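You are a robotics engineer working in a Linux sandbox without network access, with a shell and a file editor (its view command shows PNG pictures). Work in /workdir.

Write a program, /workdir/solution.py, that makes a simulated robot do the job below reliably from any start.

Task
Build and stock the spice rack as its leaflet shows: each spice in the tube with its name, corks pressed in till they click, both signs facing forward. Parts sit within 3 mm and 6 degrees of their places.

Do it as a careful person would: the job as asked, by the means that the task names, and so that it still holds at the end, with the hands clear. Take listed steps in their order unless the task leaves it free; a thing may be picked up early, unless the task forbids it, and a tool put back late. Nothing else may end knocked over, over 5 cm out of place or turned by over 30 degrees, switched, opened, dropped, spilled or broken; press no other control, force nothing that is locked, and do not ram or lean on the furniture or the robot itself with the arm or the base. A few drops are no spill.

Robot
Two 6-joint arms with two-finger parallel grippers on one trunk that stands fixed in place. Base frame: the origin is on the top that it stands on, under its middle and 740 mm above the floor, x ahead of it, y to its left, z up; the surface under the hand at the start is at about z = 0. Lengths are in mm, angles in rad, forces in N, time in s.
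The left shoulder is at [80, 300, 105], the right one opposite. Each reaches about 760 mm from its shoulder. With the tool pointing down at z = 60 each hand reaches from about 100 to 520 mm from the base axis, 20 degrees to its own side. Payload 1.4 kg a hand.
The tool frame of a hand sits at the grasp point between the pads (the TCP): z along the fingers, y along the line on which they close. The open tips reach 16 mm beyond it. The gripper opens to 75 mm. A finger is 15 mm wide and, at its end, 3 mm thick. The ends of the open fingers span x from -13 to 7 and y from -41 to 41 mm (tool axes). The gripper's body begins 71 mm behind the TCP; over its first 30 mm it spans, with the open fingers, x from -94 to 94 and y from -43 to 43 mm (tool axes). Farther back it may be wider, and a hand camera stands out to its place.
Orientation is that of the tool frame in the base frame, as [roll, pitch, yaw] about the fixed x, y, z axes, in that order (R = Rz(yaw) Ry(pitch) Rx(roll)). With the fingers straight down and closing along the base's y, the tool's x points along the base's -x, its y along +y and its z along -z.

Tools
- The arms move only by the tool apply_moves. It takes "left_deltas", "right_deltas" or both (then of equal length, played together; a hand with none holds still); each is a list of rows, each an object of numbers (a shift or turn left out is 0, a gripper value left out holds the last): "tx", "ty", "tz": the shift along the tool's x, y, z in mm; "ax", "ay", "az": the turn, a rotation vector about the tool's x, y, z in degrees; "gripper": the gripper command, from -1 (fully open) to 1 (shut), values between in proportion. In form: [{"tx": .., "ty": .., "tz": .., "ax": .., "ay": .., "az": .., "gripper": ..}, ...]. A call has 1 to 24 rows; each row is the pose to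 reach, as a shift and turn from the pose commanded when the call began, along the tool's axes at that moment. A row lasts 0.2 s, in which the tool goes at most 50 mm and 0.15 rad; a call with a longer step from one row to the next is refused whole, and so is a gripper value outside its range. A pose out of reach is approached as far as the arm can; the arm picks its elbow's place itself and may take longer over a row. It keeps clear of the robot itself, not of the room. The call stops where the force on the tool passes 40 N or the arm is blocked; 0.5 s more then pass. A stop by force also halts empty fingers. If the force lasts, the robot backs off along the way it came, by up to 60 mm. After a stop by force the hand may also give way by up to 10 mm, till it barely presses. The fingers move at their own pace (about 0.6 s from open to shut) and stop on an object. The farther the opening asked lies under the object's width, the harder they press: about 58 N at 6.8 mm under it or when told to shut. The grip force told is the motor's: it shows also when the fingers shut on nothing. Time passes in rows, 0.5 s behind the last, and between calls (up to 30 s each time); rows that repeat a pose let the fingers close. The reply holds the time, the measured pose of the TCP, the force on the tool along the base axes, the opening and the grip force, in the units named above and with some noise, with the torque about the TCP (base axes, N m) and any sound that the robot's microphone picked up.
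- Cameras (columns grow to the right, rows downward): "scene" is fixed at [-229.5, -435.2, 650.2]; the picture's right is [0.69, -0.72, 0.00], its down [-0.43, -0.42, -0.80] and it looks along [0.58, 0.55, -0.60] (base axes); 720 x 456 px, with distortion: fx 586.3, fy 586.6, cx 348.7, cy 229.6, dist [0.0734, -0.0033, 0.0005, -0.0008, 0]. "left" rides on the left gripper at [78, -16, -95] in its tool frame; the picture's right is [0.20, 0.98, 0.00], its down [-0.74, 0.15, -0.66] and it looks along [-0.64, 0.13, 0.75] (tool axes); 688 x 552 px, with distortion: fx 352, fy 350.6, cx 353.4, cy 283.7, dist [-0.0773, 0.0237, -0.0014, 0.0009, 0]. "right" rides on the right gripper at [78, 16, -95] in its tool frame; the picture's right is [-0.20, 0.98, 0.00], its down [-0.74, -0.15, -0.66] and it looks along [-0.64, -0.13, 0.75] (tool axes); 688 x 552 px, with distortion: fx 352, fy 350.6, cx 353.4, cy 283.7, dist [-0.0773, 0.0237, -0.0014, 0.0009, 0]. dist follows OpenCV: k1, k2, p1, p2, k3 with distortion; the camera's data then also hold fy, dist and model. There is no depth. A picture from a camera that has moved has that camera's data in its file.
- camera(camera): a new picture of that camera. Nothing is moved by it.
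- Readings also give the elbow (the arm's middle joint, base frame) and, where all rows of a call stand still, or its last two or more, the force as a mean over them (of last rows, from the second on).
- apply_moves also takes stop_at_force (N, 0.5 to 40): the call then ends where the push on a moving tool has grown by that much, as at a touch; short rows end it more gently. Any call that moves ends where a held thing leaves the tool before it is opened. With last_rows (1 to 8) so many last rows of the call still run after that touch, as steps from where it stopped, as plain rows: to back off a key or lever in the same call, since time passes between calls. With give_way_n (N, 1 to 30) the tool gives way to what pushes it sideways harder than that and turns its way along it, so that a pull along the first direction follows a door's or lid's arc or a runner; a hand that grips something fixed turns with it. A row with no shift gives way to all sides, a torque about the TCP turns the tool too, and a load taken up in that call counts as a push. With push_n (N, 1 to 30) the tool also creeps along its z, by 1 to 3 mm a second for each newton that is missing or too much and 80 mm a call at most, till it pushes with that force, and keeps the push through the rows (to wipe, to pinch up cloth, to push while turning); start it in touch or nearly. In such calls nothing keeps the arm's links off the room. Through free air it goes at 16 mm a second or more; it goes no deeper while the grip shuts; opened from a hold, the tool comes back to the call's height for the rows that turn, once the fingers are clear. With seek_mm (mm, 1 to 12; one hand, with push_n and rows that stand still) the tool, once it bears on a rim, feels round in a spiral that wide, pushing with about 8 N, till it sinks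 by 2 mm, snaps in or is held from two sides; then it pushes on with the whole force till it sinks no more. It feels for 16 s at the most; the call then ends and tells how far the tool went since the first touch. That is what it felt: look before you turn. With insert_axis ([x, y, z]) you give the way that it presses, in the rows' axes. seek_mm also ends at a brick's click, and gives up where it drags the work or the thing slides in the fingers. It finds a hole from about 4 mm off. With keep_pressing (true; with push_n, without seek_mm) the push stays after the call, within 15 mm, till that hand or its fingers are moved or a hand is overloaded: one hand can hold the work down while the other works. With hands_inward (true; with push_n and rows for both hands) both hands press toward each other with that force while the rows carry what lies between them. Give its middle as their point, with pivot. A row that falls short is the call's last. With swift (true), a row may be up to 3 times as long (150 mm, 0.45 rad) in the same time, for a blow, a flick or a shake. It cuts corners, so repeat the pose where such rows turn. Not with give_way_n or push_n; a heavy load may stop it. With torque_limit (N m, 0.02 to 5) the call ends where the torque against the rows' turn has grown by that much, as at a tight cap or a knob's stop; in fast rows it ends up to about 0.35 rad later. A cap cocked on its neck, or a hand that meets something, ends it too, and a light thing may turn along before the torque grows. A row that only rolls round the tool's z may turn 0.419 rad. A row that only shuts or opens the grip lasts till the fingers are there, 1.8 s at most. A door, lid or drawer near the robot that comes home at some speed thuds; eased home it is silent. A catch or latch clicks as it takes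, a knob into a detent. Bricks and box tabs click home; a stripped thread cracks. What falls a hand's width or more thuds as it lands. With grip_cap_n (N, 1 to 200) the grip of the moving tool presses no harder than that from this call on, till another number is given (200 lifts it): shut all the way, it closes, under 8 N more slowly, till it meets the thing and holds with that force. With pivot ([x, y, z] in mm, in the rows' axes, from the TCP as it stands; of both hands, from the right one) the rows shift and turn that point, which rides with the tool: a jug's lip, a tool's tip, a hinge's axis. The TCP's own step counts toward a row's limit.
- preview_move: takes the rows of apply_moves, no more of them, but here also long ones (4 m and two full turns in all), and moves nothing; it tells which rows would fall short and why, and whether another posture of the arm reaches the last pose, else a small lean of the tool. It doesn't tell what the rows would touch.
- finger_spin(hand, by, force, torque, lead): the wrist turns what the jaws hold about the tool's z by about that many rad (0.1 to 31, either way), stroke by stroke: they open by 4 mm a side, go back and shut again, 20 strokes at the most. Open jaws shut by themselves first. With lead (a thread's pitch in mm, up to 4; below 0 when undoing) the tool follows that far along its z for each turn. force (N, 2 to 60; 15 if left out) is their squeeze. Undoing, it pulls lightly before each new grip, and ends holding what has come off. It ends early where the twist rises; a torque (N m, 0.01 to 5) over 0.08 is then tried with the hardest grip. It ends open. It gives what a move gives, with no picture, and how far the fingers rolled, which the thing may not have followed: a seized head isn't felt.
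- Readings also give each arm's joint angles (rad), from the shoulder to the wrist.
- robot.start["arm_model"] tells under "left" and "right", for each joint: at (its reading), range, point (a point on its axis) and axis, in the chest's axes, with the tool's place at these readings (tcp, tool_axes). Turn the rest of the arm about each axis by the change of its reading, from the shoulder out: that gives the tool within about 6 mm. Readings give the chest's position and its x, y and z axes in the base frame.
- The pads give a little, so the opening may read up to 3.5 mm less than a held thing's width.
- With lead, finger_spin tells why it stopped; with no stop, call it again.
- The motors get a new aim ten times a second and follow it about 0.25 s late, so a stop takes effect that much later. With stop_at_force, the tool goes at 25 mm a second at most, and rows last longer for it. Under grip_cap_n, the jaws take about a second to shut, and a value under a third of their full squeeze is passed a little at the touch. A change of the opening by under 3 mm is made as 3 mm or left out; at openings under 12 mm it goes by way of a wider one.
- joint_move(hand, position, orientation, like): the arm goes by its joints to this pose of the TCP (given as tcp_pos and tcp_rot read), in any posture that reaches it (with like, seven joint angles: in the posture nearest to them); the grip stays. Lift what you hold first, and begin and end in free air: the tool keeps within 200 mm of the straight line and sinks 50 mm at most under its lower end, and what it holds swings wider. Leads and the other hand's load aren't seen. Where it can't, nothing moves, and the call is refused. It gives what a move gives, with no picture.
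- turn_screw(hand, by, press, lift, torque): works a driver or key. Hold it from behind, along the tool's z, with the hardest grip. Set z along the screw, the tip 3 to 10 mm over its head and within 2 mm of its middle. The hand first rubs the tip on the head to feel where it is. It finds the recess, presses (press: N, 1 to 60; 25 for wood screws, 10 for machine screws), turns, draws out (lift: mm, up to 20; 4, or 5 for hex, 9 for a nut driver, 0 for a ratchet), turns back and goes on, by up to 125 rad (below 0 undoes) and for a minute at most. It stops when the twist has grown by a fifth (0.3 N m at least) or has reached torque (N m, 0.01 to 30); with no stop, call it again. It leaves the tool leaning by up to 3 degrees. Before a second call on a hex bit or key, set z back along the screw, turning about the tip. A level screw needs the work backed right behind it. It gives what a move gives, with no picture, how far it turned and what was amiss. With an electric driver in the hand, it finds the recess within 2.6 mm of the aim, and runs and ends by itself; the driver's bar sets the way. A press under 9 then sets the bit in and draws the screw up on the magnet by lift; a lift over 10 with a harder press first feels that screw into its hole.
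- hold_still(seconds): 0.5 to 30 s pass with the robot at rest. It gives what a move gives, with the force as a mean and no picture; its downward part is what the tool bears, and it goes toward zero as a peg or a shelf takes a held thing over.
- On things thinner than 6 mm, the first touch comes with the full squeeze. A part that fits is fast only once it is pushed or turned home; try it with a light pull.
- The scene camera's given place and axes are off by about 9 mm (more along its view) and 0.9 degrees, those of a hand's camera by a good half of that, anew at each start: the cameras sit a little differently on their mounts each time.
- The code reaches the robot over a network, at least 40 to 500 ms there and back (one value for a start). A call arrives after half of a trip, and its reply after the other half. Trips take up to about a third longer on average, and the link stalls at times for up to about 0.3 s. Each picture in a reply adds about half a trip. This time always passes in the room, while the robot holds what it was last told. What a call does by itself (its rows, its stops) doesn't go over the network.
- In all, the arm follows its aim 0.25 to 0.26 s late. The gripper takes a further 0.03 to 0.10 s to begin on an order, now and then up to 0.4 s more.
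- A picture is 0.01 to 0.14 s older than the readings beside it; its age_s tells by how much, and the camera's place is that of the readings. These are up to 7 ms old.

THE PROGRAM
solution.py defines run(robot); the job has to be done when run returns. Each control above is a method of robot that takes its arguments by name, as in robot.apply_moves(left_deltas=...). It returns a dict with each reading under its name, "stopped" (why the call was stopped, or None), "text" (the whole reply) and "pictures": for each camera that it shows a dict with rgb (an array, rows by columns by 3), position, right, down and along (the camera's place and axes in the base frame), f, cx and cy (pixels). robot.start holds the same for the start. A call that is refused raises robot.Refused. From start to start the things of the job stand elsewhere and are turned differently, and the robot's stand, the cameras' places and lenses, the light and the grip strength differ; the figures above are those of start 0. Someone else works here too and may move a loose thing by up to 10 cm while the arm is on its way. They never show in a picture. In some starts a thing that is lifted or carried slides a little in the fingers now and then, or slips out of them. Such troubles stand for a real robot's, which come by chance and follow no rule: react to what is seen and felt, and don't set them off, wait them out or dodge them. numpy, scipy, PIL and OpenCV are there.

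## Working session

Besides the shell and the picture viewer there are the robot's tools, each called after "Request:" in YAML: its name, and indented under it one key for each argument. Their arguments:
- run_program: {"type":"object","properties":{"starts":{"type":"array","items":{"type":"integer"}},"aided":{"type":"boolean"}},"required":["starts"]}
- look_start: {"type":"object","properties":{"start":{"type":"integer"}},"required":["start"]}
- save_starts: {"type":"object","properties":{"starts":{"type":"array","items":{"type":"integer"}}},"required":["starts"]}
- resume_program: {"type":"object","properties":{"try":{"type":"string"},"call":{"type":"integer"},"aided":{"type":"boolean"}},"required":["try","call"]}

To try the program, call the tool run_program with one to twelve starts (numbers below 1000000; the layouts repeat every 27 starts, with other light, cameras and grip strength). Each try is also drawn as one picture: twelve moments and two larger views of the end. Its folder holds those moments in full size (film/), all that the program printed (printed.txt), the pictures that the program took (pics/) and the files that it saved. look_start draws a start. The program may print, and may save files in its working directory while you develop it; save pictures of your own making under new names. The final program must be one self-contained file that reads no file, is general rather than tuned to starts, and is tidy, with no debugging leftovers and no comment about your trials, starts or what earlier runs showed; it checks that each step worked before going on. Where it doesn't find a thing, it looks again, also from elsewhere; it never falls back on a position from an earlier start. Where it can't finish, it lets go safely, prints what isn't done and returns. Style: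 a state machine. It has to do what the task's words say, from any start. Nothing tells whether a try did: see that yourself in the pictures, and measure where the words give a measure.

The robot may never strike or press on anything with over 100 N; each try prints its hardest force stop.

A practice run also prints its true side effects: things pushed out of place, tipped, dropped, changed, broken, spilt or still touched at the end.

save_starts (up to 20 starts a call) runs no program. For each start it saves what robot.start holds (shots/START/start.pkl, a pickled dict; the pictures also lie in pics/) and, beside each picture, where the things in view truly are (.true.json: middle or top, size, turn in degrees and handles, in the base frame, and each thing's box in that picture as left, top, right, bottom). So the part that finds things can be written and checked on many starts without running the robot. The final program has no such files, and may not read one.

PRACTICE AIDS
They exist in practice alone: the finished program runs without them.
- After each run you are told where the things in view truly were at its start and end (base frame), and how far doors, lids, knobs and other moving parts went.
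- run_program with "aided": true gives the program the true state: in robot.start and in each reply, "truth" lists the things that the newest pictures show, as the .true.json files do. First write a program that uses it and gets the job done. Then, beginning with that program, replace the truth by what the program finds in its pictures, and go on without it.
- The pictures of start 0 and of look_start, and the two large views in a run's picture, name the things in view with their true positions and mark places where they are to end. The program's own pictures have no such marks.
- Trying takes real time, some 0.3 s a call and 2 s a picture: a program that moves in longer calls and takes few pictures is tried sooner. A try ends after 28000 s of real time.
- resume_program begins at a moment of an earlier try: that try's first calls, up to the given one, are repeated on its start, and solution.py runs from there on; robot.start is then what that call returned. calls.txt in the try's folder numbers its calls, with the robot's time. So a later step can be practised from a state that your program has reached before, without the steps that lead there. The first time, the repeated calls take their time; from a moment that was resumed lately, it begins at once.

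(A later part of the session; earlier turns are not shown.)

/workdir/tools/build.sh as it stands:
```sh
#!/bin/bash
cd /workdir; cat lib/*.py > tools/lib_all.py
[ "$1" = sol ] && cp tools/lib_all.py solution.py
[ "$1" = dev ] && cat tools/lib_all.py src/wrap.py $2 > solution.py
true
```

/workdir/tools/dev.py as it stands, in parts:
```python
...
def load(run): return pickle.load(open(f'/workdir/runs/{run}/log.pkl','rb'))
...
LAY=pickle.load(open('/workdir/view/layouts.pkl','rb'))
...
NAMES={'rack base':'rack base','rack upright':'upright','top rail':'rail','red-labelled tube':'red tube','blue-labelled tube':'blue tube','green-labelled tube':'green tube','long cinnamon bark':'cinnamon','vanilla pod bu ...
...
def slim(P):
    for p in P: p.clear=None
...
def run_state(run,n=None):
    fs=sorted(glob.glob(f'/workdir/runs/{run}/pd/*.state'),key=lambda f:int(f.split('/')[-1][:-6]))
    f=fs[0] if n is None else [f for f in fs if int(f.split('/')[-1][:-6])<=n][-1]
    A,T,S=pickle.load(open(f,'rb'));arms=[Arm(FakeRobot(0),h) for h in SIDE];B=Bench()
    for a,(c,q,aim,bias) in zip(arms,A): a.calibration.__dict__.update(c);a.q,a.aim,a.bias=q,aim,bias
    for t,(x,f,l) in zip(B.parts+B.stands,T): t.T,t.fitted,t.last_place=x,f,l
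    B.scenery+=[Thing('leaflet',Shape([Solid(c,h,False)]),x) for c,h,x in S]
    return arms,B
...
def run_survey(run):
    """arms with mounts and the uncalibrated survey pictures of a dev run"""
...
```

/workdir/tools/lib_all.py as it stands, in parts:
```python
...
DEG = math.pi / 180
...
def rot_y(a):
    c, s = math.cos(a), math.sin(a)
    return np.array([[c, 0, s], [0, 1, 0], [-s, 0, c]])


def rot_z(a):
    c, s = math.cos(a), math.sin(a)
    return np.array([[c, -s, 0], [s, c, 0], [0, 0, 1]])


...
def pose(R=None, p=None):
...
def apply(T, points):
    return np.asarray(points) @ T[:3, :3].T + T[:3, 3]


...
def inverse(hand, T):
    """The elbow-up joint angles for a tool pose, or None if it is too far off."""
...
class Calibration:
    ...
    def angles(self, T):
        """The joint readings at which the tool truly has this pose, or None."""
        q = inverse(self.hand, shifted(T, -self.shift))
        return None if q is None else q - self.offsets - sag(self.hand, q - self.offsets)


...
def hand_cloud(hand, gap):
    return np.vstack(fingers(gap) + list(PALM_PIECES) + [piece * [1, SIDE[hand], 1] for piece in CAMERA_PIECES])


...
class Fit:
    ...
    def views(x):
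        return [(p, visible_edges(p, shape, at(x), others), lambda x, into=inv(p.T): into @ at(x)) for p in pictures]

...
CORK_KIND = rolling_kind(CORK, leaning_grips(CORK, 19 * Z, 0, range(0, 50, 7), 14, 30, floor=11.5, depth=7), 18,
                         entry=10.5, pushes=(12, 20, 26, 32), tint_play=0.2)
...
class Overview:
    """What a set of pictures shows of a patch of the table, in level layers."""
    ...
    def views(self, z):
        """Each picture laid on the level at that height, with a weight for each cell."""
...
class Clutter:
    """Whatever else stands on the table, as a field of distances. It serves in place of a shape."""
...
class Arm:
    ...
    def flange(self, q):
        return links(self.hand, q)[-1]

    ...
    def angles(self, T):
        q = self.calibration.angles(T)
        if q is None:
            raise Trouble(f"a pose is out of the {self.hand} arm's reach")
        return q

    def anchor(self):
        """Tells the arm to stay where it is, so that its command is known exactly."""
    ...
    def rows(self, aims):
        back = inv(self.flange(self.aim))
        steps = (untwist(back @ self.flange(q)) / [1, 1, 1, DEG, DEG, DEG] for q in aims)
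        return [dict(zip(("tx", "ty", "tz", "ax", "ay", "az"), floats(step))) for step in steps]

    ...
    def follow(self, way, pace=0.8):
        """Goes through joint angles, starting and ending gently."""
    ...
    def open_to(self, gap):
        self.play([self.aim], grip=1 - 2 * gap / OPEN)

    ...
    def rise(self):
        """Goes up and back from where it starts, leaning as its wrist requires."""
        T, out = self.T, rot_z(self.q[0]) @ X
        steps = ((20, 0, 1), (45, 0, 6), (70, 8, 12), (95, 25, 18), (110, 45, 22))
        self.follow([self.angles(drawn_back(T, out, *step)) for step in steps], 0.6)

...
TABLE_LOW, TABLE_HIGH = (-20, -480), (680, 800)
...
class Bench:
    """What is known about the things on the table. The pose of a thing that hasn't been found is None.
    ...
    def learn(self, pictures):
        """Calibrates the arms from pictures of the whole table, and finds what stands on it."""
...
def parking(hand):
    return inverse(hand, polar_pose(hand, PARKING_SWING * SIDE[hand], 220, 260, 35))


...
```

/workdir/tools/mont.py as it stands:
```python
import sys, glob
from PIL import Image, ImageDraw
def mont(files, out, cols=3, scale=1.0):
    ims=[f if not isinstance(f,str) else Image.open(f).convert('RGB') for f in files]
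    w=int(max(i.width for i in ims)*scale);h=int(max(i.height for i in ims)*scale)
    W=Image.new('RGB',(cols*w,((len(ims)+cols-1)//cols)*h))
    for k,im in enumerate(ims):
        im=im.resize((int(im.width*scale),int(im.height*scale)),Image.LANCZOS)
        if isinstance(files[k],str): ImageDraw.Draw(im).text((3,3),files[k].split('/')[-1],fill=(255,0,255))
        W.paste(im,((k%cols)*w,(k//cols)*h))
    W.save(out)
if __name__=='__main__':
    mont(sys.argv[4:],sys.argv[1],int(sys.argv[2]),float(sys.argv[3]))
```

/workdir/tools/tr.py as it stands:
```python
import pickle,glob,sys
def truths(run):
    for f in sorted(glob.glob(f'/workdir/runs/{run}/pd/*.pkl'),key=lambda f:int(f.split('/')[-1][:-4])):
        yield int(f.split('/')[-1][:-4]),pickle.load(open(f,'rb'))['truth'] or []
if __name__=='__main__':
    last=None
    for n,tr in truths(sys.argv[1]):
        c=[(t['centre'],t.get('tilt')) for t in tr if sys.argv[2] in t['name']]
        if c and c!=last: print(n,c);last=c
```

Request:
run_program:
  starts: [49,52,53,45,47,46,28,29,33]
  aided: true

```text
start 49: the program ran to its end; ended at 2153 s after 681 calls; force stops 0; side effects: none; picture: runs/019_start49/film.png
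truly, at the start (base frame, mm): rack base middle [400.0, 137.0, 11.0], turned -86.0 degrees; top rail middle [289.0, 112.0, 6.0], turned -91.0 degrees; rack upright middle [357.0, -76.0, 42.0], turned -92.0 degrees; rack upright middle [355.0, -132.0, 42.0], turned -92.0 degrees; red-labelled tube middle [204.0, 414.0, 53.0], turned 149.0 degrees; long cinnamon bark middle [435.0, 290.0, 45.0], turned -89.0 degrees; blue-labelled tube middle [363.0, 410.0, 53.0], turned -93.0 degrees; vanilla pod bundle middle [345.0, 289.0, 47.0], turned -89.0 degrees; green-labelled tube middle [150.0, 213.0, 53.0], turned -156.0 degrees; lemongrass stalk middle [255.0, 288.0, 47.0], turned -89.0 degrees; header sign middle [430.0, -107.0, 90.0], turned -92.0 degrees; price sign middle [289.0, -102.0, 23.0], turned -92.0 degrees; cork stopper middle [218.0, 148.0, 13.0], turned 60.0 degrees; cork stopper middle [137.0, -198.0, 13.0], turned -159.0 degrees; cork stopper middle [203.0, -146.0, 13.0], turned -134.0 degrees; iron bridge middle [410.0, -265.0, 27.0], turned -90.0 degrees
truly, at the end (base frame, mm): rack base middle [401.0, 138.0, 11.0], turned -87.0 degrees; top rail middle [402.0, 139.0, 76.0], turned -88.0 degrees; rack upright middle [398.0, 228.0, 46.0], turned -88.0 degrees; rack upright middle [405.0, 49.0, 46.0], turned -87.0 degrees; red-labelled tube middle [399.0, 190.0, 63.0], turned 46.0 degrees; long cinnamon bark middle [398.0, 190.0, 54.0], turned -103.0 degrees; blue-labelled tube middle [402.0, 138.0, 63.0], turned -133.0 degrees; vanilla pod bundle middle [399.0, 138.0, 56.0], turned -115.0 degrees; header sign middle [435.0, 139.0, 95.0], turned -87.0 degrees; cork stopper middle [399.0, 190.0, 117.0], turned -66.0 degrees; cork stopper middle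 [402.0, 138.0, 117.0], turned -114.0 degrees; napkin middle [128.0, 567.0, 17.0], its own corners [[145.0, 609.0, 1.0], [205.0, 581.0, 13.0], [173.0, 532.0, 10.0], [17.0, 593.0, 1.0]], 30% lying open; catch drawer middle [265.0, -325.0, 20.0], turned -90.0 degrees; walnut mill box middle [402.0, -460.0, 67.0], turned -90.0 degrees; filling stand middle [345.0, 320.0, 9.0], turned -89.0 degrees; steel crank middle [367.0, -631.0, 9.0], turned -90.0 degrees
left upright: in place
right upright: in place
top rail: in place
red tube: in place
blue tube: in place
green tube: in place
cinnamon: in place
vanilla: in place
lemongrass: in place
cork of the red tube: in place
cork of the blue tube: in place
cork of the green tube: in place
price sign: in place
CHECK: the header sign isn't in its place
header sign: in place
The spice rack is built and stocked.

start 52: the program ran to its end; ended at 1633 s after 565 calls; force stops 0; side effects: none; picture: runs/019_start52/film.png
truly, at the start (base frame, mm): rack base middle [403.0, 73.0, 11.0], turned -95.0 degrees; top rail middle [248.0, 73.0, 6.0], turned -98.0 degrees; rack upright middle [377.0, -107.0, 42.0], turned -90.0 degrees; rack upright middle [377.0, -163.0, 42.0], turned -90.0 degrees; red-labelled tube middle [101.0, 158.0, 53.0], turned 67.0 degrees; long cinnamon bark middle [433.0, 230.0, 45.0], turned -93.0 degrees; blue-labelled tube middle [297.0, 356.0, 53.0], turned -14.0 degrees; vanilla pod bundle middle [343.0, 235.0, 47.0], turned -93.0 degrees; green-labelled tube middle [124.0, 66.0, 53.0], turned -155.0 degrees; header sign middle [451.0, -135.0, 90.0], turned -90.0 degrees; price sign middle [310.0, -135.0, 23.0], turned -90.0 degrees; cork stopper middle [101.0, 9.0, 13.0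], turned 46.0 degrees; cork stopper middle [245.0, -100.0, 13.0], turned 1.0 degrees; cork stopper middle [256.0, -154.0, 13.0], turned -169.0 degrees; iron bridge middle [410.0, -315.0, 27.0], turned -90.0 degrees; filling stand middle [345.0, 266.0, 9.0], turned -93.0 degrees
truly, at the end (base frame, mm): rack base middle [403.0, 73.0, 11.0], turned -95.0 degrees; top rail middle [402.0, 74.0, 76.0], turned -95.0 degrees; rack upright middle [411.0, 163.0, 46.0], turned -95.0 degrees; rack upright middle [395.0, -16.0, 46.0], turned -95.0 degrees; red-labelled tube middle [407.0, 125.0, 63.0], turned 165.0 degrees; long cinnamon bark middle [407.0, 124.0, 54.0], turned -110.0 degrees; blue-labelled tube middle [402.0, 74.0, 63.0], turned -64.0 degrees; vanilla pod bundle middle [403.0, 74.0, 56.0], turned -110.0 degrees; green-labelled tube middle [398.0, 22.0, 63.0], turned -130.0 degrees; lemongrass stalk middle [399.0, 23.0, 56.0], turned -81.0 degrees; header sign middle [436.0, 71.0, 95.0], turned -95.0 degrees; price sign middle [367.0, 77.0, 28.0], turned -95.0 degrees; cork stopper middle [407.0, 125.0, 117.0], turned 161.0 degrees; cork stopper middle [402.0, 74.0, 117.0], turned 26.0 degrees; cork stopper middle [398.0, 22.0, 117.0], turned 142.0 degrees; napkin middle [128.0, 517.0, 17.0], its own corners [[145.0, 559.0, 1.0], [205.0, 531.0, 13.0], [173.0, 482.0, 10.0], [17.0, 543.0, 1.0]], 30% lying open
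left upright: in place
right upright: in place
top rail: in place
red tube: in place
blue tube: in place
green tube: in place
cinnamon: in place
vanilla: in place
lemongrass: in place
GRASP: the left arm didn't get through: it fell short
cork of the blue tube: in place
cork of the green tube: in place
GRASP: the left arm didn't get through: it fell short
cork of the red tube: in place
price sign: in place
header sign: in place
The spice rack is built and stocked.

start 53: the program ran to its end; ended at 1832 s after 602 calls; force stops 0; side effects: mill spindle tipped; mill spindle was pushed out of place; picture: runs/019_start53/film.png
truly, at the start (base frame, mm): rack base middle [393.0, 93.0, 11.0], turned -104.0 degrees; top rail middle [173.0, 97.0, 6.0], turned -92.0 degrees; rack upright middle [311.0, -100.0, 42.0], turned -75.0 degrees; rack upright middle [325.0, -154.0, 42.0], turned -75.0 degrees; red-labelled tube middle [397.0, 362.0, 53.0], turned 30.0 degrees; long cinnamon bark middle [427.0, 249.0, 45.0], turned -90.0 degrees; blue-labelled tube middle [260.0, 98.0, 53.0], turned 95.0 degrees; vanilla pod bundle middle [337.0, 249.0, 47.0], turned -90.0 degrees; green-labelled tube middle [302.0, 363.0, 53.0], turned -6.0 degrees; lemongrass stalk middle [247.0, 249.0, 47.0], turned -90.0 degrees; header sign middle [389.0, -108.0, 90.0], turned -75.0 degrees; price sign middle [253.0, -145.0, 23.0], turned -75.0 degrees; cork stopper middle [84.0, 50.0, 13.0], turned 156.0 degrees; cork stopper middle [508.0, -192.0, 13.0], turned -106.0 degrees; cork stopper middle [236.0, 40.0, 13.0], turned 30.0 degrees; iron bridge middle [410.0, -315.0, 27.0], turned -90.0 degrees
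truly, at the end (base frame, mm): rack base middle [393.0, 93.0, 11.0], turned -104.0 degrees; top rail middle [392.0, 93.0, 76.0], turned -104.0 degrees; rack upright middle [415.0, 180.0, 46.0], turned -104.0 degrees; rack upright middle [371.0, 6.0, 46.0], turned -104.0 degrees; red-labelled tube middle [405.0, 143.0, 63.0], turned -11.0 degrees; long cinnamon bark middle [404.0, 143.0, 54.0], turned -101.0 degrees; blue-labelled tube middle [393.0, 93.0, 63.0], turned 109.0 degrees; vanilla pod bundle middle [393.0, 94.0, 56.0], turned -104.0 degrees; green-labelled tube middle [380.0, 42.0, 63.0], turned -65.0 degrees; lemongrass stalk middle [381.0, 46.0, 56.0], turned -70.0 degrees; header sign middle [425.0, 86.0, 95.0], turned -104.0 degrees; price sign middle [359.0, 102.0, 28.0], turned -104.0 degrees; cork stopper middle [393.0, 93.0, 117.0], turned -142.0 degrees; cork stopper middle [405.0, 143.0, 117.0], turned -78.0 degrees; cork stopper middle [380.0, 42.0, 117.0], turned 16.0 degrees; napkin middle [128.0, 517.0, 17.0], its own corners [[145.0, 559.0, 1.0], [205.0, 531.0, 13.0], [173.0, 482.0, 10.0], [17.0, 543.0, 1.0]], 30% lying open
left upright: in place
right upright: in place
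top rail: in place
red tube: in place
blue tube: in place
green tube: in place
cinnamon: in place
vanilla: in place
lemongrass: in place
cork of the red tube: in place
cork of the blue tube: in place
cork of the green tube: in place
price sign: in place
header sign: in place
The spice rack is built and stocked.

start 45: the program ran to its end; ended at 1852 s after 618 calls; force stops 0; side effects: none; picture: runs/019_start45/film.png
truly, at the start (base frame, mm): rack base middle [393.0, 361.0, 11.0], turned -93.0 degrees; top rail middle [284.0, 376.0, 6.0], turned -88.0 degrees; rack upright middle [371.0, 187.0, 42.0], turned -95.0 degrees; rack upright middle [366.0, 131.0, 42.0], turned -95.0 degrees; red-labelled tube middle [147.0, 425.0, 53.0], turned -5.0 degrees; long cinnamon bark middle [427.0, 549.0, 45.0], turned -90.0 degrees; blue-labelled tube middle [203.0, 438.0, 53.0], turned 170.0 degrees; vanilla pod bundle middle [337.0, 549.0, 47.0], turned -90.0 degrees; green-labelled tube middle [83.0, 597.0, 53.0], turned -119.0 degrees; lemongrass stalk middle [247.0, 549.0, 47.0], turned -90.0 degrees; header sign middle [442.0, 153.0, 90.0], turned -95.0 degrees; price sign middle [302.0, 165.0, 23.0], turned -95.0 degrees; cork stopper middle [217.0, 103.0, 13.0], turned -101.0 degrees; cork stopper middle [164.0, 555.0, 13.0], turned -160.0 degrees; cork stopper middle [206.0, 280.0, 13.0], turned 160.0 degrees; steel crank middle [367.0, -381.0, 9.0], turned -90.0 degrees
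truly, at the end (base frame, mm): rack base middle [393.0, 362.0, 11.0], turned -93.0 degrees; top rail middle [392.0, 361.0, 76.0], turned -92.0 degrees; rack upright middle [396.0, 452.0, 46.0], turned -93.0 degrees; rack upright middle [388.0, 272.0, 46.0], turned -92.0 degrees; red-labelled tube middle [394.0, 413.0, 63.0], turned -96.0 degrees; long cinnamon bark middle [395.0, 412.0, 54.0], turned -106.0 degrees; blue-labelled tube middle [392.0, 361.0, 63.0], turned 107.0 degrees; vanilla pod bundle middle [391.0, 360.0, 56.0], turned -122.0 degrees; green-labelled tube middle [390.0, 310.0, 63.0], turned 149.0 degrees; lemongrass stalk middle [390.0, 310.0, 56.0], turned -137.0 degrees; header sign middle [426.0, 361.0, 95.0], turned -92.0 degrees; price sign middle [358.0, 363.0, 28.0], turned -92.0 degrees; cork stopper middle [390.0, 310.0, 117.0], turned -103.0 degrees; cork stopper middle [394.0, 413.0, 117.0], turned -176.0 degrees; cork stopper middle [392.0, 361.0, 117.0], turned -52.0 degrees; filling stand middle [337.0, 580.0, 9.0], turned -90.0 degrees
left upright: in place
right upright: in place
REACH: the top rail has been moved
top rail: in place
red tube: in place
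blue tube: in place
green tube: in place
cinnamon: in place
vanilla: in place
lemongrass: in place
cork of the red tube: in place
cork of the blue tube: in place
cork of the green tube: in place
price sign: in place
GRASP: the header sign isn't where it was
header sign: not found
header sign: found
REACH: the header sign has been moved
REACH: the header sign has been moved
header sign: in place
The spice rack is built and stocked.

start 47: the program ran to its end; ended at 1917 s after 651 calls; force stops 0; side effects: none; picture: runs/019_start47/film.png
truly, at the start (base frame, mm): rack base middle [377.0, 279.0, 11.0], turned -86.0 degrees; top rail middle [250.0, 290.0, 6.0], turned -96.0 degrees; rack upright middle [365.0, 106.0, 42.0], turned -97.0 degrees; rack upright middle [358.0, 51.0, 42.0], turned -97.0 degrees; red-labelled tube middle [365.0, 560.0, 53.0], turned 8.0 degrees; long cinnamon bark middle [427.0, 449.0, 45.0], turned -90.0 degrees; blue-labelled tube middle [139.0, 495.0, 53.0], turned -12.0 degrees; vanilla pod bundle middle [337.0, 449.0, 47.0], turned -90.0 degrees; green-labelled tube middle [175.0, 435.0, 53.0], turned 106.0 degrees; lemongrass stalk middle [247.0, 449.0, 47.0], turned -90.0 degrees; header sign middle [435.0, 69.0, 90.0], turned -97.0 degrees; price sign middle [295.0, 87.0, 23.0], turned -97.0 degrees; cork stopper middle [353.0, -46.0, 13.0], turned -149.0 degrees; cork stopper middle [544.0, 1.0, 13.0], turned -1.0 degrees; cork stopper middle [130.0, 190.0, 13.0], turned -52.0 degrees; walnut mill box middle [402.0, -310.0, 67.0], turned -90.0 degrees
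truly, at the end (base frame, mm): rack base middle [377.0, 279.0, 11.0], turned -86.0 degrees; top rail middle [376.0, 279.0, 76.0], turned 94.0 degrees; rack upright middle [382.0, 189.0, 46.0], turned -86.0 degrees; rack upright middle [371.0, 369.0, 46.0], turned -86.0 degrees; red-labelled tube middle [374.0, 330.0, 63.0], turned -34.0 degrees; long cinnamon bark middle [373.0, 329.0, 54.0], turned -115.0 degrees; blue-labelled tube middle [376.0, 278.0, 63.0], turned -112.0 degrees; vanilla pod bundle middle [375.0, 280.0, 56.0], turned -114.0 degrees; green-labelled tube middle [380.0, 227.0, 63.0], turned 5.0 degrees; lemongrass stalk middle [376.0, 227.0, 56.0], turned -160.0 degrees; header sign middle [410.0, 282.0, 95.0], turned -86.0 degrees; price sign middle [342.0, 277.0, 28.0], turned -86.0 degrees; cork stopper middle [374.0, 330.0, 117.0], turned -99.0 degrees; cork stopper middle [380.0, 227.0, 117.0], turned -71.0 degrees; cork stopper middle [376.0, 278.0, 117.0], turned -74.0 degrees; filling stand middle [337.0, 480.0, 9.0], turned -90.0 degrees
cork of the green tube: found
left upright: in place
right upright: in place
top rail: in place
red tube: in place
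blue tube: in place
green tube: in place
cinnamon: in place
vanilla: in place
lemongrass: in place
cork of the red tube: in place
cork of the blue tube: in place
cork of the green tube: in place
price sign: in place
REACH: the header sign has been moved
GRASP: the header sign has been moved
header sign: in place
INSPECT: the header sign isn't in its place
header sign: in place
The spice rack is built and stocked.

start 46: the program ran to its end; ended at 803 s after 270 calls; force stops 0; side effects: napkin is still touched; picture: runs/019_start46/film.png
truly, at the start (base frame, mm): rack base middle [387.0, 83.0, 11.0], turned 82.0 degrees; top rail middle [256.0, 76.0, 6.0], turned -87.0 degrees; rack upright middle [326.0, -95.0, 42.0], turned -96.0 degrees; rack upright middle [320.0, -151.0, 42.0], turned -96.0 degrees; red-labelled tube middle [351.0, 353.0, 53.0], turned -7.0 degrees; long cinnamon bark middle [427.0, 249.0, 45.0], turned -90.0 degrees; blue-labelled tube middle [118.0, 130.0, 53.0], turned 66.0 degrees; vanilla pod bundle middle [337.0, 249.0, 47.0], turned -90.0 degrees; green-labelled tube middle [179.0, 68.0, 53.0], turned 142.0 degrees; lemongrass stalk middle [247.0, 249.0, 47.0], turned -90.0 degrees; header sign middle [396.0, -131.0, 90.0], turned -96.0 degrees; price sign middle [256.0, -116.0, 23.0], turned -96.0 degrees; cork stopper middle [119.0, 56.0, 13.0], turned -20.0 degrees; cork stopper middle [152.0, -69.0, 13.0], turned -133.0 degrees; cork stopper middle [20.0, -95.0, 13.0], turned -89.0 degrees; iron bridge middle [410.0, -315.0, 27.0], turned -90.0 degrees
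truly, at the end (base frame, mm): rack base middle [223.0, 489.0, 12.0], turned -9.0 degrees; top rail middle [256.0, 76.0, 6.0], turned -87.0 degrees; rack upright middle [326.0, -95.0, 42.0], turned -96.0 degrees; rack upright middle [320.0, -151.0, 42.0], turned -96.0 degrees; red-labelled tube middle [351.0, 353.0, 53.0], turned -7.0 degrees; long cinnamon bark middle [427.0, 249.0, 45.0], turned -90.0 degrees; blue-labelled tube middle [118.0, 130.0, 53.0], turned 66.0 degrees; vanilla pod bundle middle [337.0, 249.0, 47.0], turned -90.0 degrees; green-labelled tube middle [179.0, 68.0, 53.0], turned 142.0 degrees; lemongrass stalk middle [247.0, 249.0, 47.0], turned -90.0 degrees; header sign middle [396.0, -131.0, 90.0], turned -96.0 degrees; price sign middle [256.0, -116.0, 23.0], turned -96.0 degrees; cork stopper middle [119.0, 56.0, 13.0], turned -20.0 degrees; cork stopper middle [152.0, -69.0, 13.0], turned -133.0 degrees; cork stopper middle [20.0, -95.0, 13.0], turned -89.0 degrees; napkin middle [112.0, 520.0, 9.0], its own corners [[143.0, 564.0, 1.0], [170.0, 538.0, 3.0], [138.0, 491.0, 3.0], [-5.0, 541.0, 1.0]], 32% lying open
SET_DOWN: something is in the left arm's way
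Not done: rack base, left upright, right upright, top rail, red tube, blue tube, green tube, cinnamon, vanilla, lemongrass, cork of the red tube, cork of the blue tube, cork of the green tube, price sign, header sign

start 28: the program ran to its end; ended at 1829 s after 590 calls; force stops 0; side effects: none; picture: runs/019_start28/film.png
truly, at the start (base frame, mm): rack base middle [396.0, 180.0, 11.0], turned -78.0 degrees; top rail middle [166.0, 106.0, 6.0], turned 170.0 degrees; rack upright middle [360.0, -10.0, 42.0], turned -78.0 degrees; rack upright middle [372.0, -65.0, 42.0], turned -78.0 degrees; red-labelled tube middle [137.0, 399.0, 53.0], turned -97.0 degrees; long cinnamon bark middle [427.0, 349.0, 45.0], turned -90.0 degrees; blue-labelled tube middle [381.0, 463.0, 53.0], turned 5.0 degrees; vanilla pod bundle middle [337.0, 349.0, 47.0], turned -90.0 degrees; green-labelled tube middle [293.0, 203.0, 53.0], turned 147.0 degrees; lemongrass stalk middle [247.0, 349.0, 47.0], turned -90.0 degrees; price sign middle [301.0, -52.0, 23.0], turned -78.0 degrees; cork stopper middle [180.0, -38.0, 13.0], turned -60.0 degrees; cork stopper middle [231.0, -95.0, 13.0], turned 14.0 degrees; cork stopper middle [148.0, -173.0, 13.0], turned 99.0 degrees; burr spindle middle [465.0, -250.0, 64.0], turned -90.0 degrees; iron bridge middle [410.0, -215.0, 27.0], turned -90.0 degrees
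truly, at the end (base frame, mm): rack base middle [396.0, 180.0, 11.0], turned -78.0 degrees; top rail middle [396.0, 180.0, 76.0], turned 102.0 degrees; rack upright middle [378.0, 268.0, 46.0], turned -78.0 degrees; rack upright middle [415.0, 92.0, 46.0], turned -78.0 degrees; red-labelled tube middle [385.0, 231.0, 63.0], turned 154.0 degrees; long cinnamon bark middle [386.0, 231.0, 54.0], turned -108.0 degrees; blue-labelled tube middle [395.0, 180.0, 63.0], turned -42.0 degrees; vanilla pod bundle middle [394.0, 181.0, 56.0], turned -123.0 degrees; green-labelled tube middle [406.0, 129.0, 63.0], turned 143.0 degrees; lemongrass stalk middle [404.0, 129.0, 56.0], turned -94.0 degrees; header sign middle [428.0, 186.0, 95.0], turned -78.0 degrees; price sign middle [362.0, 174.0, 28.0], turned -78.0 degrees; cork stopper middle [385.0, 231.0, 117.0], turned -34.0 degrees; cork stopper middle [395.0, 180.0, 117.0], turned 42.0 degrees; cork stopper middle [406.0, 129.0, 117.0], turned -173.0 degrees; filling stand middle [337.0, 380.0, 9.0], turned -90.0 degrees
GRASP: something is in the left arm's way
right upright: in place
left upright: in place
top rail: in place
red tube: in place
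blue tube: in place
green tube: in place
cinnamon: in place
vanilla: in place
lemongrass: in place
cork of the red tube: in place
cork of the blue tube: in place
GRASP: the left arm didn't get through: it fell short
GRASP: the left arm didn't get through: it fell short
GRASP: the left arm didn't get through: it fell short
cork of the green tube: in place
price sign: in place
header sign: in place
The spice rack is built and stocked.

start 29: the program ran to its end; ended at 1886 s after 597 calls; force stops 0; side effects: none; picture: runs/019_start29/film.png
truly, at the start (base frame, mm): rack base middle [398.0, 189.0, 11.0], turned -75.0 degrees; top rail middle [238.0, 64.0, 6.0], turned -95.0 degrees; red-labelled tube middle [261.0, 277.0, 53.0], turned -27.0 degrees; long cinnamon bark middle [427.0, 349.0, 45.0], turned -90.0 degrees; blue-labelled tube middle [458.0, 455.0, 53.0], turned -74.0 degrees; vanilla pod bundle middle [337.0, 349.0, 47.0], turned -90.0 degrees; green-labelled tube middle [167.0, 316.0, 53.0], turned 1.0 degrees; lemongrass stalk middle [247.0, 349.0, 47.0], turned -90.0 degrees; header sign middle [450.0, -24.0, 90.0], turned -87.0 degrees; cork stopper middle [139.0, -160.0, 13.0], turned 161.0 degrees; cork stopper middle [357.0, -184.0, 13.0], turned 97.0 degrees; cork stopper middle [120.0, 145.0, 13.0], turned 175.0 degrees; burr spindle middle [465.0, -250.0, 64.0], turned -90.0 degrees; iron bridge middle [410.0, -215.0, 27.0], turned -90.0 degrees; walnut mill box middle [402.0, -410.0, 67.0], turned -90.0 degrees; spindle stand middle [437.0, -215.0, 12.0], turned -90.0 degrees
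truly, at the end (base frame, mm): rack base middle [397.0, 190.0, 11.0], turned -76.0 degrees; top rail middle [397.0, 190.0, 76.0], turned -75.0 degrees; rack upright middle [375.0, 277.0, 46.0], turned -76.0 degrees; rack upright middle [419.0, 103.0, 46.0], turned -76.0 degrees; red-labelled tube middle [384.0, 240.0, 63.0], turned -73.0 degrees; long cinnamon bark middle [384.0, 240.0, 54.0], turned -106.0 degrees; blue-labelled tube middle [397.0, 190.0, 63.0], turned -105.0 degrees; vanilla pod bundle middle [394.0, 191.0, 56.0], turned -121.0 degrees; green-labelled tube middle [409.0, 139.0, 63.0], turned -104.0 degrees; lemongrass stalk middle [408.0, 140.0, 56.0], turned -90.0 degrees; header sign middle [429.0, 198.0, 95.0], turned -76.0 degrees; price sign middle [363.0, 182.0, 28.0], turned -76.0 degrees; cork stopper middle [397.0, 190.0, 117.0], turned 175.0 degrees; cork stopper middle [384.0, 240.0, 117.0], turned 81.0 degrees; cork stopper middle [409.0, 139.0, 117.0], turned -97.0 degrees; filling stand middle [337.0, 380.0, 9.0], turned -90.0 degrees
left upright: in place
right upright: in place
top rail: in place
red tube: in place
blue tube: in place
green tube: in place
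cinnamon: in place
vanilla: in place
lemongrass: in place
REACH: the cork of the red tube isn't where it was
cork of the red tube: found
cork of the blue tube: in place
cork of the green tube: in place
cork of the red tube: in place
price sign: in place
header sign: in place
The spice rack is built and stocked.

start 33: the program ran to its end; ended at 1736 s after 547 calls; force stops 0; side effects: none; picture: runs/019_start33/film.png
truly, at the start (base frame, mm): rack base middle [376.0, 388.0, 11.0], turned -107.0 degrees; top rail middle [203.0, 378.0, 6.0], turned -55.0 degrees; rack upright middle [375.0, 204.0, 42.0], turned -91.0 degrees; rack upright middle [374.0, 148.0, 42.0], turned -91.0 degrees; red-labelled tube middle [92.0, 531.0, 53.0], turned 87.0 degrees; long cinnamon bark middle [409.0, 561.0, 45.0], turned -93.0 degrees; blue-labelled tube middle [338.0, 670.0, 53.0], turned -169.0 degrees; vanilla pod bundle middle [319.0, 566.0, 47.0], turned -93.0 degrees; green-labelled tube middle [78.0, 459.0, 53.0], turned -144.0 degrees; lemongrass stalk middle [229.0, 571.0, 47.0], turned -93.0 degrees; header sign middle [448.0, 174.0, 90.0], turned -91.0 degrees; price sign middle [307.0, 177.0, 23.0], turned -91.0 degrees; cork stopper middle [234.0, 122.0, 13.0], turned 118.0 degrees; cork stopper middle [122.0, 93.0, 13.0], turned -150.0 degrees; cork stopper middle [102.0, 172.0, 13.0], turned 105.0 degrees; steel crank middle [367.0, -381.0, 9.0], turned -90.0 degrees
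truly, at the end (base frame, mm): rack base middle [376.0, 388.0, 11.0], turned -106.0 degrees; top rail middle [376.0, 388.0, 76.0], turned 73.0 degrees; rack upright middle [351.0, 302.0, 46.0], turned -106.0 degrees; rack upright middle [402.0, 475.0, 46.0], turned -106.0 degrees; red-labelled tube middle [392.0, 438.0, 63.0], turned 25.0 degrees; long cinnamon bark middle [391.0, 437.0, 54.0], turned -106.0 degrees; blue-labelled tube middle [377.0, 388.0, 63.0], turned 160.0 degrees; vanilla pod bundle middle [375.0, 389.0, 56.0], turned -106.0 degrees; green-labelled tube middle [362.0, 338.0, 63.0], turned 95.0 degrees; lemongrass stalk middle [360.0, 339.0, 56.0], turned -149.0 degrees; header sign middle [407.0, 379.0, 95.0], turned -106.0 degrees; price sign middle [343.0, 398.0, 28.0], turned -106.0 degrees; cork stopper middle [392.0, 438.0, 117.0], turned 176.0 degrees; cork stopper middle [377.0, 388.0, 117.0], turned -62.0 degrees; cork stopper middle [362.0, 338.0, 117.0], turned 178.0 degrees; filling stand middle [320.0, 597.0, 9.0], turned -93.0 degrees
left upright: in place
right upright: in place
top rail: in place
red tube: in place
blue tube: in place
green tube: in place
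cinnamon: in place
vanilla: in place
lemongrass: in place
cork of the red tube: in place
cork of the blue tube: in place
cork of the green tube: in place
price sign: in place
header sign: in place
The spice rack is built and stocked.
```

```bash
cd /workdir && sort -n view/mem.log | head -2; grep -h "^END" runs/019*/trace.txt; python tools/tr.py 019_start53 "spindle" | head; for s in 52 28; do grep -B7 -A2 "TROUBLE" runs/019_start$s/trace.txt | grep -v "pic \|judge\|locate_rack\|^CHECK\|^RECOVER" | cut -c1-170; done
```

```text
1323
1332
END t1829 r1173 cpu106 mem341 calls590
END t1886 r1284 cpu108 mem339 calls597
END t1735 r1165 cpu105 mem356 calls547
END t1851 r1163 cpu117 mem335 calls618
END t803 r1058 cpu65 mem357 calls270
END t1917 r1245 cpu132 mem338 calls651
END t2152 r1476 cpu107 mem356 calls681
END t1632 r1063 cpu111 mem337 calls565
END t1831 r1248 cpu107 mem338 calls602
   plan cork of the red tube l14(0.9,0.3) cpu83
REACH #368 t1052 r737 cork of the red tube [101.4   9.9   0.2]
    spot         sup 0.76 n 154 [-0.7 -2.3  2.6 -0.1  0.1  0. ] w2.5
GRASP #371 t1058 r739 cork of the red tube
   short apply_moves 373 arm can: row 5 (row 5: the arm would meet the robot's body; short by 7.0 mm and 0.0 rad)
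  TROUBLE the left arm didn't get through: it fell short
   plan cork of the blue tube l14(0.2,0.3) cpu84
--
   plan cork of the red tube l21(0.7,0.4) cpu91
REACH #437 t1249 r852 cork of the red tube [100.7   7.7   2.8]
    spot         sup 0.74 n 156 [-0.1 -0.2  0.3 -0.1  0.2  0. ] w2.5
GRASP #440 t1255 r855 cork of the red tube
   short apply_moves 442 arm can: row 5 (row 5: the arm would meet the robot's body; short by 4.0 mm and 0.0 rad)
  TROUBLE the left arm didn't get through: it fell short
   short preview_move 446 t: row 4, 5, 6 (row 4: the arm would meet the robot's body; short by 5.0 mm and 0.035 rad; no clear posture reaches the last pos
   sightings cork of the red tube 73@180,-37,0(-29,-71) 68@231,-94,0(-31,-81) 62@148,-172,0(-28,-75)
   plan left upright l7(4.6,0.2) cpu50
REACH #72 t138 r274 left upright [362.   -9.    6.5]
    spot         sup 0.66 n  99 [-1.  -0.9 -0.3  0.   0.  -0.7] w2.5
GRASP #75 t174 r284 left upright
   follow lag [ 0.4 -4.1 -2.6 -0.7 -3.8 -0.7]
  TROUBLE something is in the left arm's way
   plan right upright r27(0.3,0.6) cpu51
--
   plan cork of the green tube l13(0.5,0.3) cpu88
REACH #428 t1317 r881 cork of the green tube [ 148.6 -172.3    0.8]
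    spot         sup 0.76 n 154 [-1.  -1.1  1.5  0.   0.2  0. ] w2.5
GRASP #431 t1324 r883 cork of the green tube
   short apply_moves 434 arm can: row 2 (row 2: the arm would meet the robot's body; short by 10.0 mm and 0.017 rad)
  TROUBLE the left arm didn't get through: it fell short
   plan cork of the green tube l13(0.8,0.3) cpu90
REACH #437 t1333 r887 cork of the green tube [ 147.6 -173.5    2.3]
    spot         sup 0.79 n 154 [-0.3  0.4  0.7  0.   0.1  0. ] w2.5
GRASP #440 t1337 r888 cork of the green tube
   short apply_moves 442 arm can: row 5 (row 5: the arm would meet the robot's body; short by 7.0 mm and 0.0 rad)
  TROUBLE the left arm didn't get through: it fell short
   plan cork of the green tube l20(0.4,0.3) cpu91
REACH #445 t1344 r891 cork of the green tube [ 147.3 -173.1    2.9]
    spot         sup 0.73 n 158 [ 0.1 -0.3  0.4 -0.1  0.2  0. ] w2.5
GRASP #448 t1347 r893 cork of the green tube
   short apply_moves 451 arm can: row 2 (row 2: the arm would meet the robot's body; short by 8.0 mm and 0.017 rad)
  TROUBLE the left arm didn't get through: it fell short
   plan cork of the green tube l20(0.6,0.3) cpu93
```

```bash
cd /workdir && cat > src/probe20.py <<'E'

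def HOOK(job):
    out=[]
    for arm in job.arms:
        arm.rise();arm.anchor();arm.follow([parking(arm.hand)])
    arm=job.arms[0];arm.open_to(48)
    def ok(x,y,z,tilt=14):
        sw=math.atan2(y-300,x-60)
        T=pose(rot_z(sw)@rot_y(math.pi-tilt*DEG),(x,y,0));T[2,3]=z-apply(T,hand_cloud('left',48))[:,2].min()
        q=inverse('left',T)
        t=arm.robot.preview_move(left_deltas=arm.rows(np.linspace(arm.aim,q,7)[1:]))['text']
        return 'no clear' not in t
    for x,y in ((101,9),(148,-173),(120,100),(140,0),(160,0),(180,0),(200,0),(230,0),(260,0),(300,0),(400,200),(148,-100),(170,-173),(200,-173),(120,480),(100,560),(100,650),(180,500),(240,300)):
        lo,hi=-40,40
        if ok(x,y,lo): out.append((x,y,'free'));continue
        for _ in range(6):
            m=(lo+hi)/2
            if ok(x,y,m): hi=m
            else: lo=m
        out.append((x,y,hi))
    print(out)
    raise SystemExit
E
tools/build.sh dev src/probe20.py; tools/py - <<'E'
from dev import *
for run,n,xy in (('019_start52',368,(101,9)),('019_start28',428,(148,-173)),('019_start29',368,(139,-160)),('019_start33',368,(122,93))):
    arms,B=run_state(run,n);a=arms[0]
    T=pose(rot_z(math.atan2(xy[1]-300,xy[0]-60)),(*xy,0))@CORK_KIND.grips[2].tool
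    q=a.angles(T);print(run,apply(a.flange(q),hand_cloud('left',48))[:,2].min(),a.flange(q)[:3,3]-T[:3,3],a.bias/DEG)
import pickle
for s in (53,):
    last={}
    for f in sorted(glob.glob(f'/workdir/runs/019_start{s}/pd/*.pkl'),key=lambda f:int(f.split('/')[-1][:-4])):
        for t in pickle.load(open(f,'rb'))['truth'] or []:
            if t['name'] not in NAMES and last.get(t['name'])!=t.get('centre'): print(f[-7:-4],t['name'],t.get('centre'),t.get('size'));last[t['name']]=t.get('centre')
E
```

```text
019_start52 15.861520593272537 [-20.35 -15.17   5.04] [ 0.   -0.15  0.21 -0.25 -0.05 -0.05]
019_start28 17.806603959818 [-16.07 -24.61   7.41] [-0.03 -0.17  0.09  0.03  0.01 -0.03]
019_start29 12.416199080301059 [ 0.21 -8.58  2.71] [-0.04 -0.29  0.35 -0.3  -0.15  0.09]
019_start33 6.685908910092568 [12.6   2.43 -3.57] [-0.    0.07 -0.24  0.04 -0.11 -0.05]
005 iron bridge [410.0, -315.0, 27.0] [132.0, 24.0, 8.0]
015 napkin [128.0, 517.0, 17.0] None
028 filling stand [337.0, 280.0, 9.0] [112.0, 250.0, 18.0]
044 catch drawer [265.0, -375.0, 20.0] [58.0, 106.0, 40.0]
052 copper hopper [292.0, -275.0, 23.0] [57.0, 57.0, 46.0]
062 card stand [323.0, -126.0, 20.0] [120.0, 180.0, 40.0]
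242 rack leaflet [623.0, 141.0, 133.0] [420.0, 193.0, 265.0]
417 brass bush [465.0, -280.0, 18.0] [19.0, 19.0, 20.0]
558 card stand [324.0, -126.0, 20.0] [120.0, 180.0, 40.0]
```

Request:
run_program:
  starts: [0]
  aided: true

```text
start 0: the program ran to its end; ended at 26 s after 44 calls; force stops 0; side effects: none; picture: runs/020_start0/film.png
truly, at the start (base frame, mm): rack base middle [405.0, 62.0, 11.0], turned -81.0 degrees; top rail middle [188.0, 114.0, 6.0], turned 159.0 degrees; rack upright middle [339.0, -115.0, 42.0], turned -82.0 degrees; rack upright middle [346.0, -171.0, 42.0], turned -82.0 degrees; red-labelled tube middle [369.0, 361.0, 53.0], turned 61.0 degrees; long cinnamon bark middle [436.0, 243.0, 45.0], turned -89.0 degrees; blue-labelled tube middle [435.0, 303.0, 58.0], turned -89.0 degrees; vanilla pod bundle middle [346.0, 242.0, 47.0], turned -89.0 degrees; green-labelled tube middle [124.0, 221.0, 53.0], turned -127.0 degrees; lemongrass stalk middle [256.0, 241.0, 47.0], turned -89.0 degrees; header sign middle [416.0, -133.0, 90.0], turned -82.0 degrees; price sign middle [276.0, -152.0, 23.0], turned -82.0 degrees; cork stopper middle [218.0, -3.0, 13.0], turned -83.0 degrees; cork stopper middle [133.0, -118.0, 13.0], turned -126.0 degrees; cork stopper middle [144.0, -56.0, 13.0], turned -90.0 degrees; iron bridge middle [410.0, -315.0, 27.0], turned -90.0 degrees
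truly, at the end (base frame, mm): rack base middle [405.0, 62.0, 11.0], turned -81.0 degrees; top rail middle [188.0, 114.0, 6.0], turned 159.0 degrees; rack upright middle [339.0, -115.0, 42.0], turned -82.0 degrees; rack upright middle [346.0, -171.0, 42.0], turned -82.0 degrees; red-labelled tube middle [369.0, 361.0, 53.0], turned 61.0 degrees; long cinnamon bark middle [436.0, 243.0, 45.0], turned -89.0 degrees; blue-labelled tube middle [435.0, 303.0, 58.0], turned -89.0 degrees; vanilla pod bundle middle [346.0, 242.0, 47.0], turned -89.0 degrees; green-labelled tube middle [124.0, 221.0, 53.0], turned -127.0 degrees; lemongrass stalk middle [256.0, 241.0, 47.0], turned -89.0 degrees; header sign middle [416.0, -133.0, 90.0], turned -82.0 degrees; price sign middle [276.0, -152.0, 23.0], turned -82.0 degrees; cork stopper middle [133.0, -118.0, 13.0], turned -126.0 degrees; napkin middle [128.0, 517.0, 17.0], its own corners [[145.0, 559.0, 1.0], [205.0, 531.0, 13.0], [173.0, 482.0, 10.0], [17.0, 543.0, 1.0]], 30% lying open; catch drawer middle [265.0, -375.0, 20.0], turned -90.0 degrees; walnut mill box middle [402.0, -510.0, 67.0], turned -90.0 degrees
[(101, 9, -26.25), (148, -173, 'free'), (120, 100, -28.75), (140, 0, 'free'), (160, 0, 'free'), (180, 0, 'free'), (200, 0, 'free'), (230, 0, 'free'), (260, 0, 'free'), (300, 0, 'free'), (400, 200, 'free'), (148, -100, 'free'), (170, -173, 'free'), (200, -173, 'free'), (120, 480, 17.5), (100, 560, 'free'), (100, 650, 'free'), (180, 500, 'free'), (240, 300, 'free')]
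```

View /workdir/runs/019_start53/film.png

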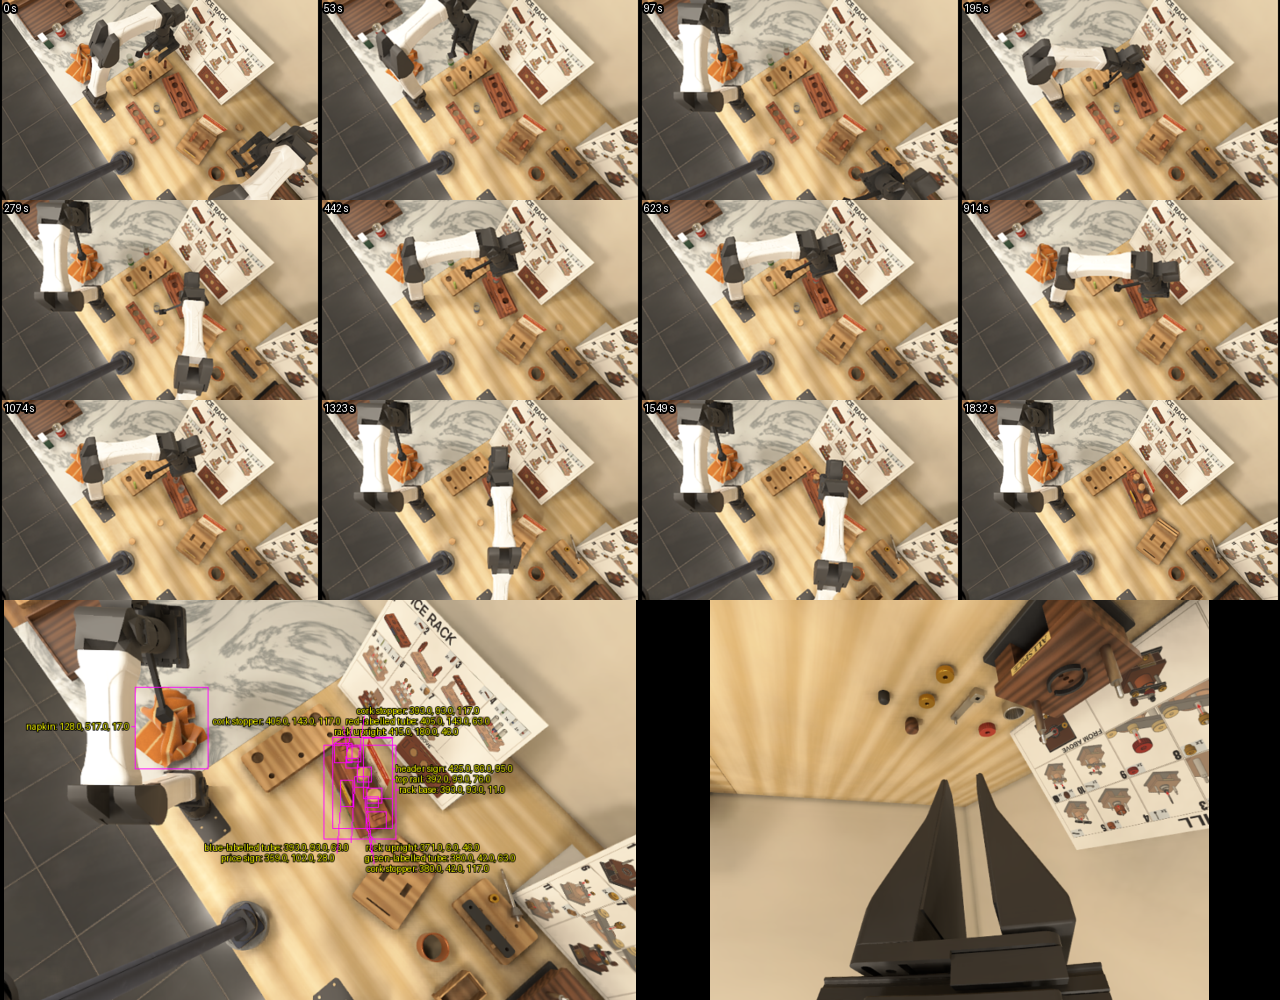

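```bash
cd /workdir && cat > tools/clut.py <<'E'
from dev import *
for run in sys.argv[1:]:
    arms,P,tr=run_survey(run);B=Bench()
    keep={}
    old=Clutter.__init__
    def init(s,low,h): keep['h']=h;old(s,low,h)
    Clutter.__init__=init
    B.learn(P);Clutter.__init__=old
    slim(P)
    for p in P: p.__dict__.pop('smooth',None)
    pickle.dump((arms,P,B,tr,keep['h']),open(f'/workdir/view/ln_{run}.pkl','wb'))
E
tools/par tools/clut.py 019_start53 019_start46; tools/py - <<'E'
from dev import *
ims=[]
for run in ('019_start53','019_start46'):
    arms,P,B,tr,h=pickle.load(open(f'/workdir/view/ln_{run}.pkl','rb'))
    O=Overview(P,TABLE_LOW,TABLE_HIGH);tot=0;w=1e-3
    for im,wt in O.views(10): tot=tot+im*wt[...,None];w=w+wt
    im=(tot/w[...,None]).astype(np.uint8)
    col=cv2.applyColorMap((h*1.7).astype(np.uint8),cv2.COLORMAP_JET)[...,::-1]
    im2=im.copy();im2[h>0]=col[h>0]
    ims.append(np.vstack([np.transpose(im2,(1,0,2))[::-1,::-1]]))
    print({t['name']:(t['centre'],t['size']) for t in tr if t['name'] not in NAMES})
Image.fromarray(np.hstack(ims)).resize((1536,420)).save('/workdir/view/a.png')
print({t['name']:(t['size'],t['foot_top_z']) for L in (LAY.values() if isinstance(LAY,dict) else LAY) for t in L if t['name'] not in NAMES and 'size' in t})
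E
```

```text
{'iron bridge': ([410.0, -315.0, 27.0], [132.0, 24.0, 8.0]), 'filling stand': ([337.0, 280.0, 9.0], [112.0, 250.0, 18.0]), 'catch drawer': ([265.0, -375.0, 20.0], [58.0, 106.0, 40.0]), 'copper hopper': ([292.0, -275.0, 23.0], [57.0, 57.0, 46.0]), 'card stand': ([323.0, -126.0, 20.0], [120.0, 180.0, 40.0])}
{'iron bridge': ([410.0, -315.0, 27.0], [132.0, 24.0, 8.0]), 'filling stand': ([337.0, 280.0, 9.0], [112.0, 250.0, 18.0]), 'catch drawer': ([265.0, -375.0, 20.0], [58.0, 106.0, 40.0]), 'copper hopper': ([292.0, -275.0, 23.0], [57.0, 57.0, 46.0]), 'card stand': ([328.0, -124.0, 20.0], [120.0, 180.0, 40.0])}
{'iron bridge': ([132.0, 24.0, 8.0], [23.0, 31.0]), 'burr spindle': ([25.0, 25.0, 118.0], [5.0, 123.0]), 'steel crank': ([91.0, 20.0, 19.0], [0.0, 19.0]), 'walnut mill box': ([140.0, 140.0, 133.0], [0.0, 133.0]), 'card stand': ([120.0, 180.0, 40.0], [0.0, 40.0]), 'ring burr': ([48.0, 40.0, 20.0], [0.0, 20.0])}
```

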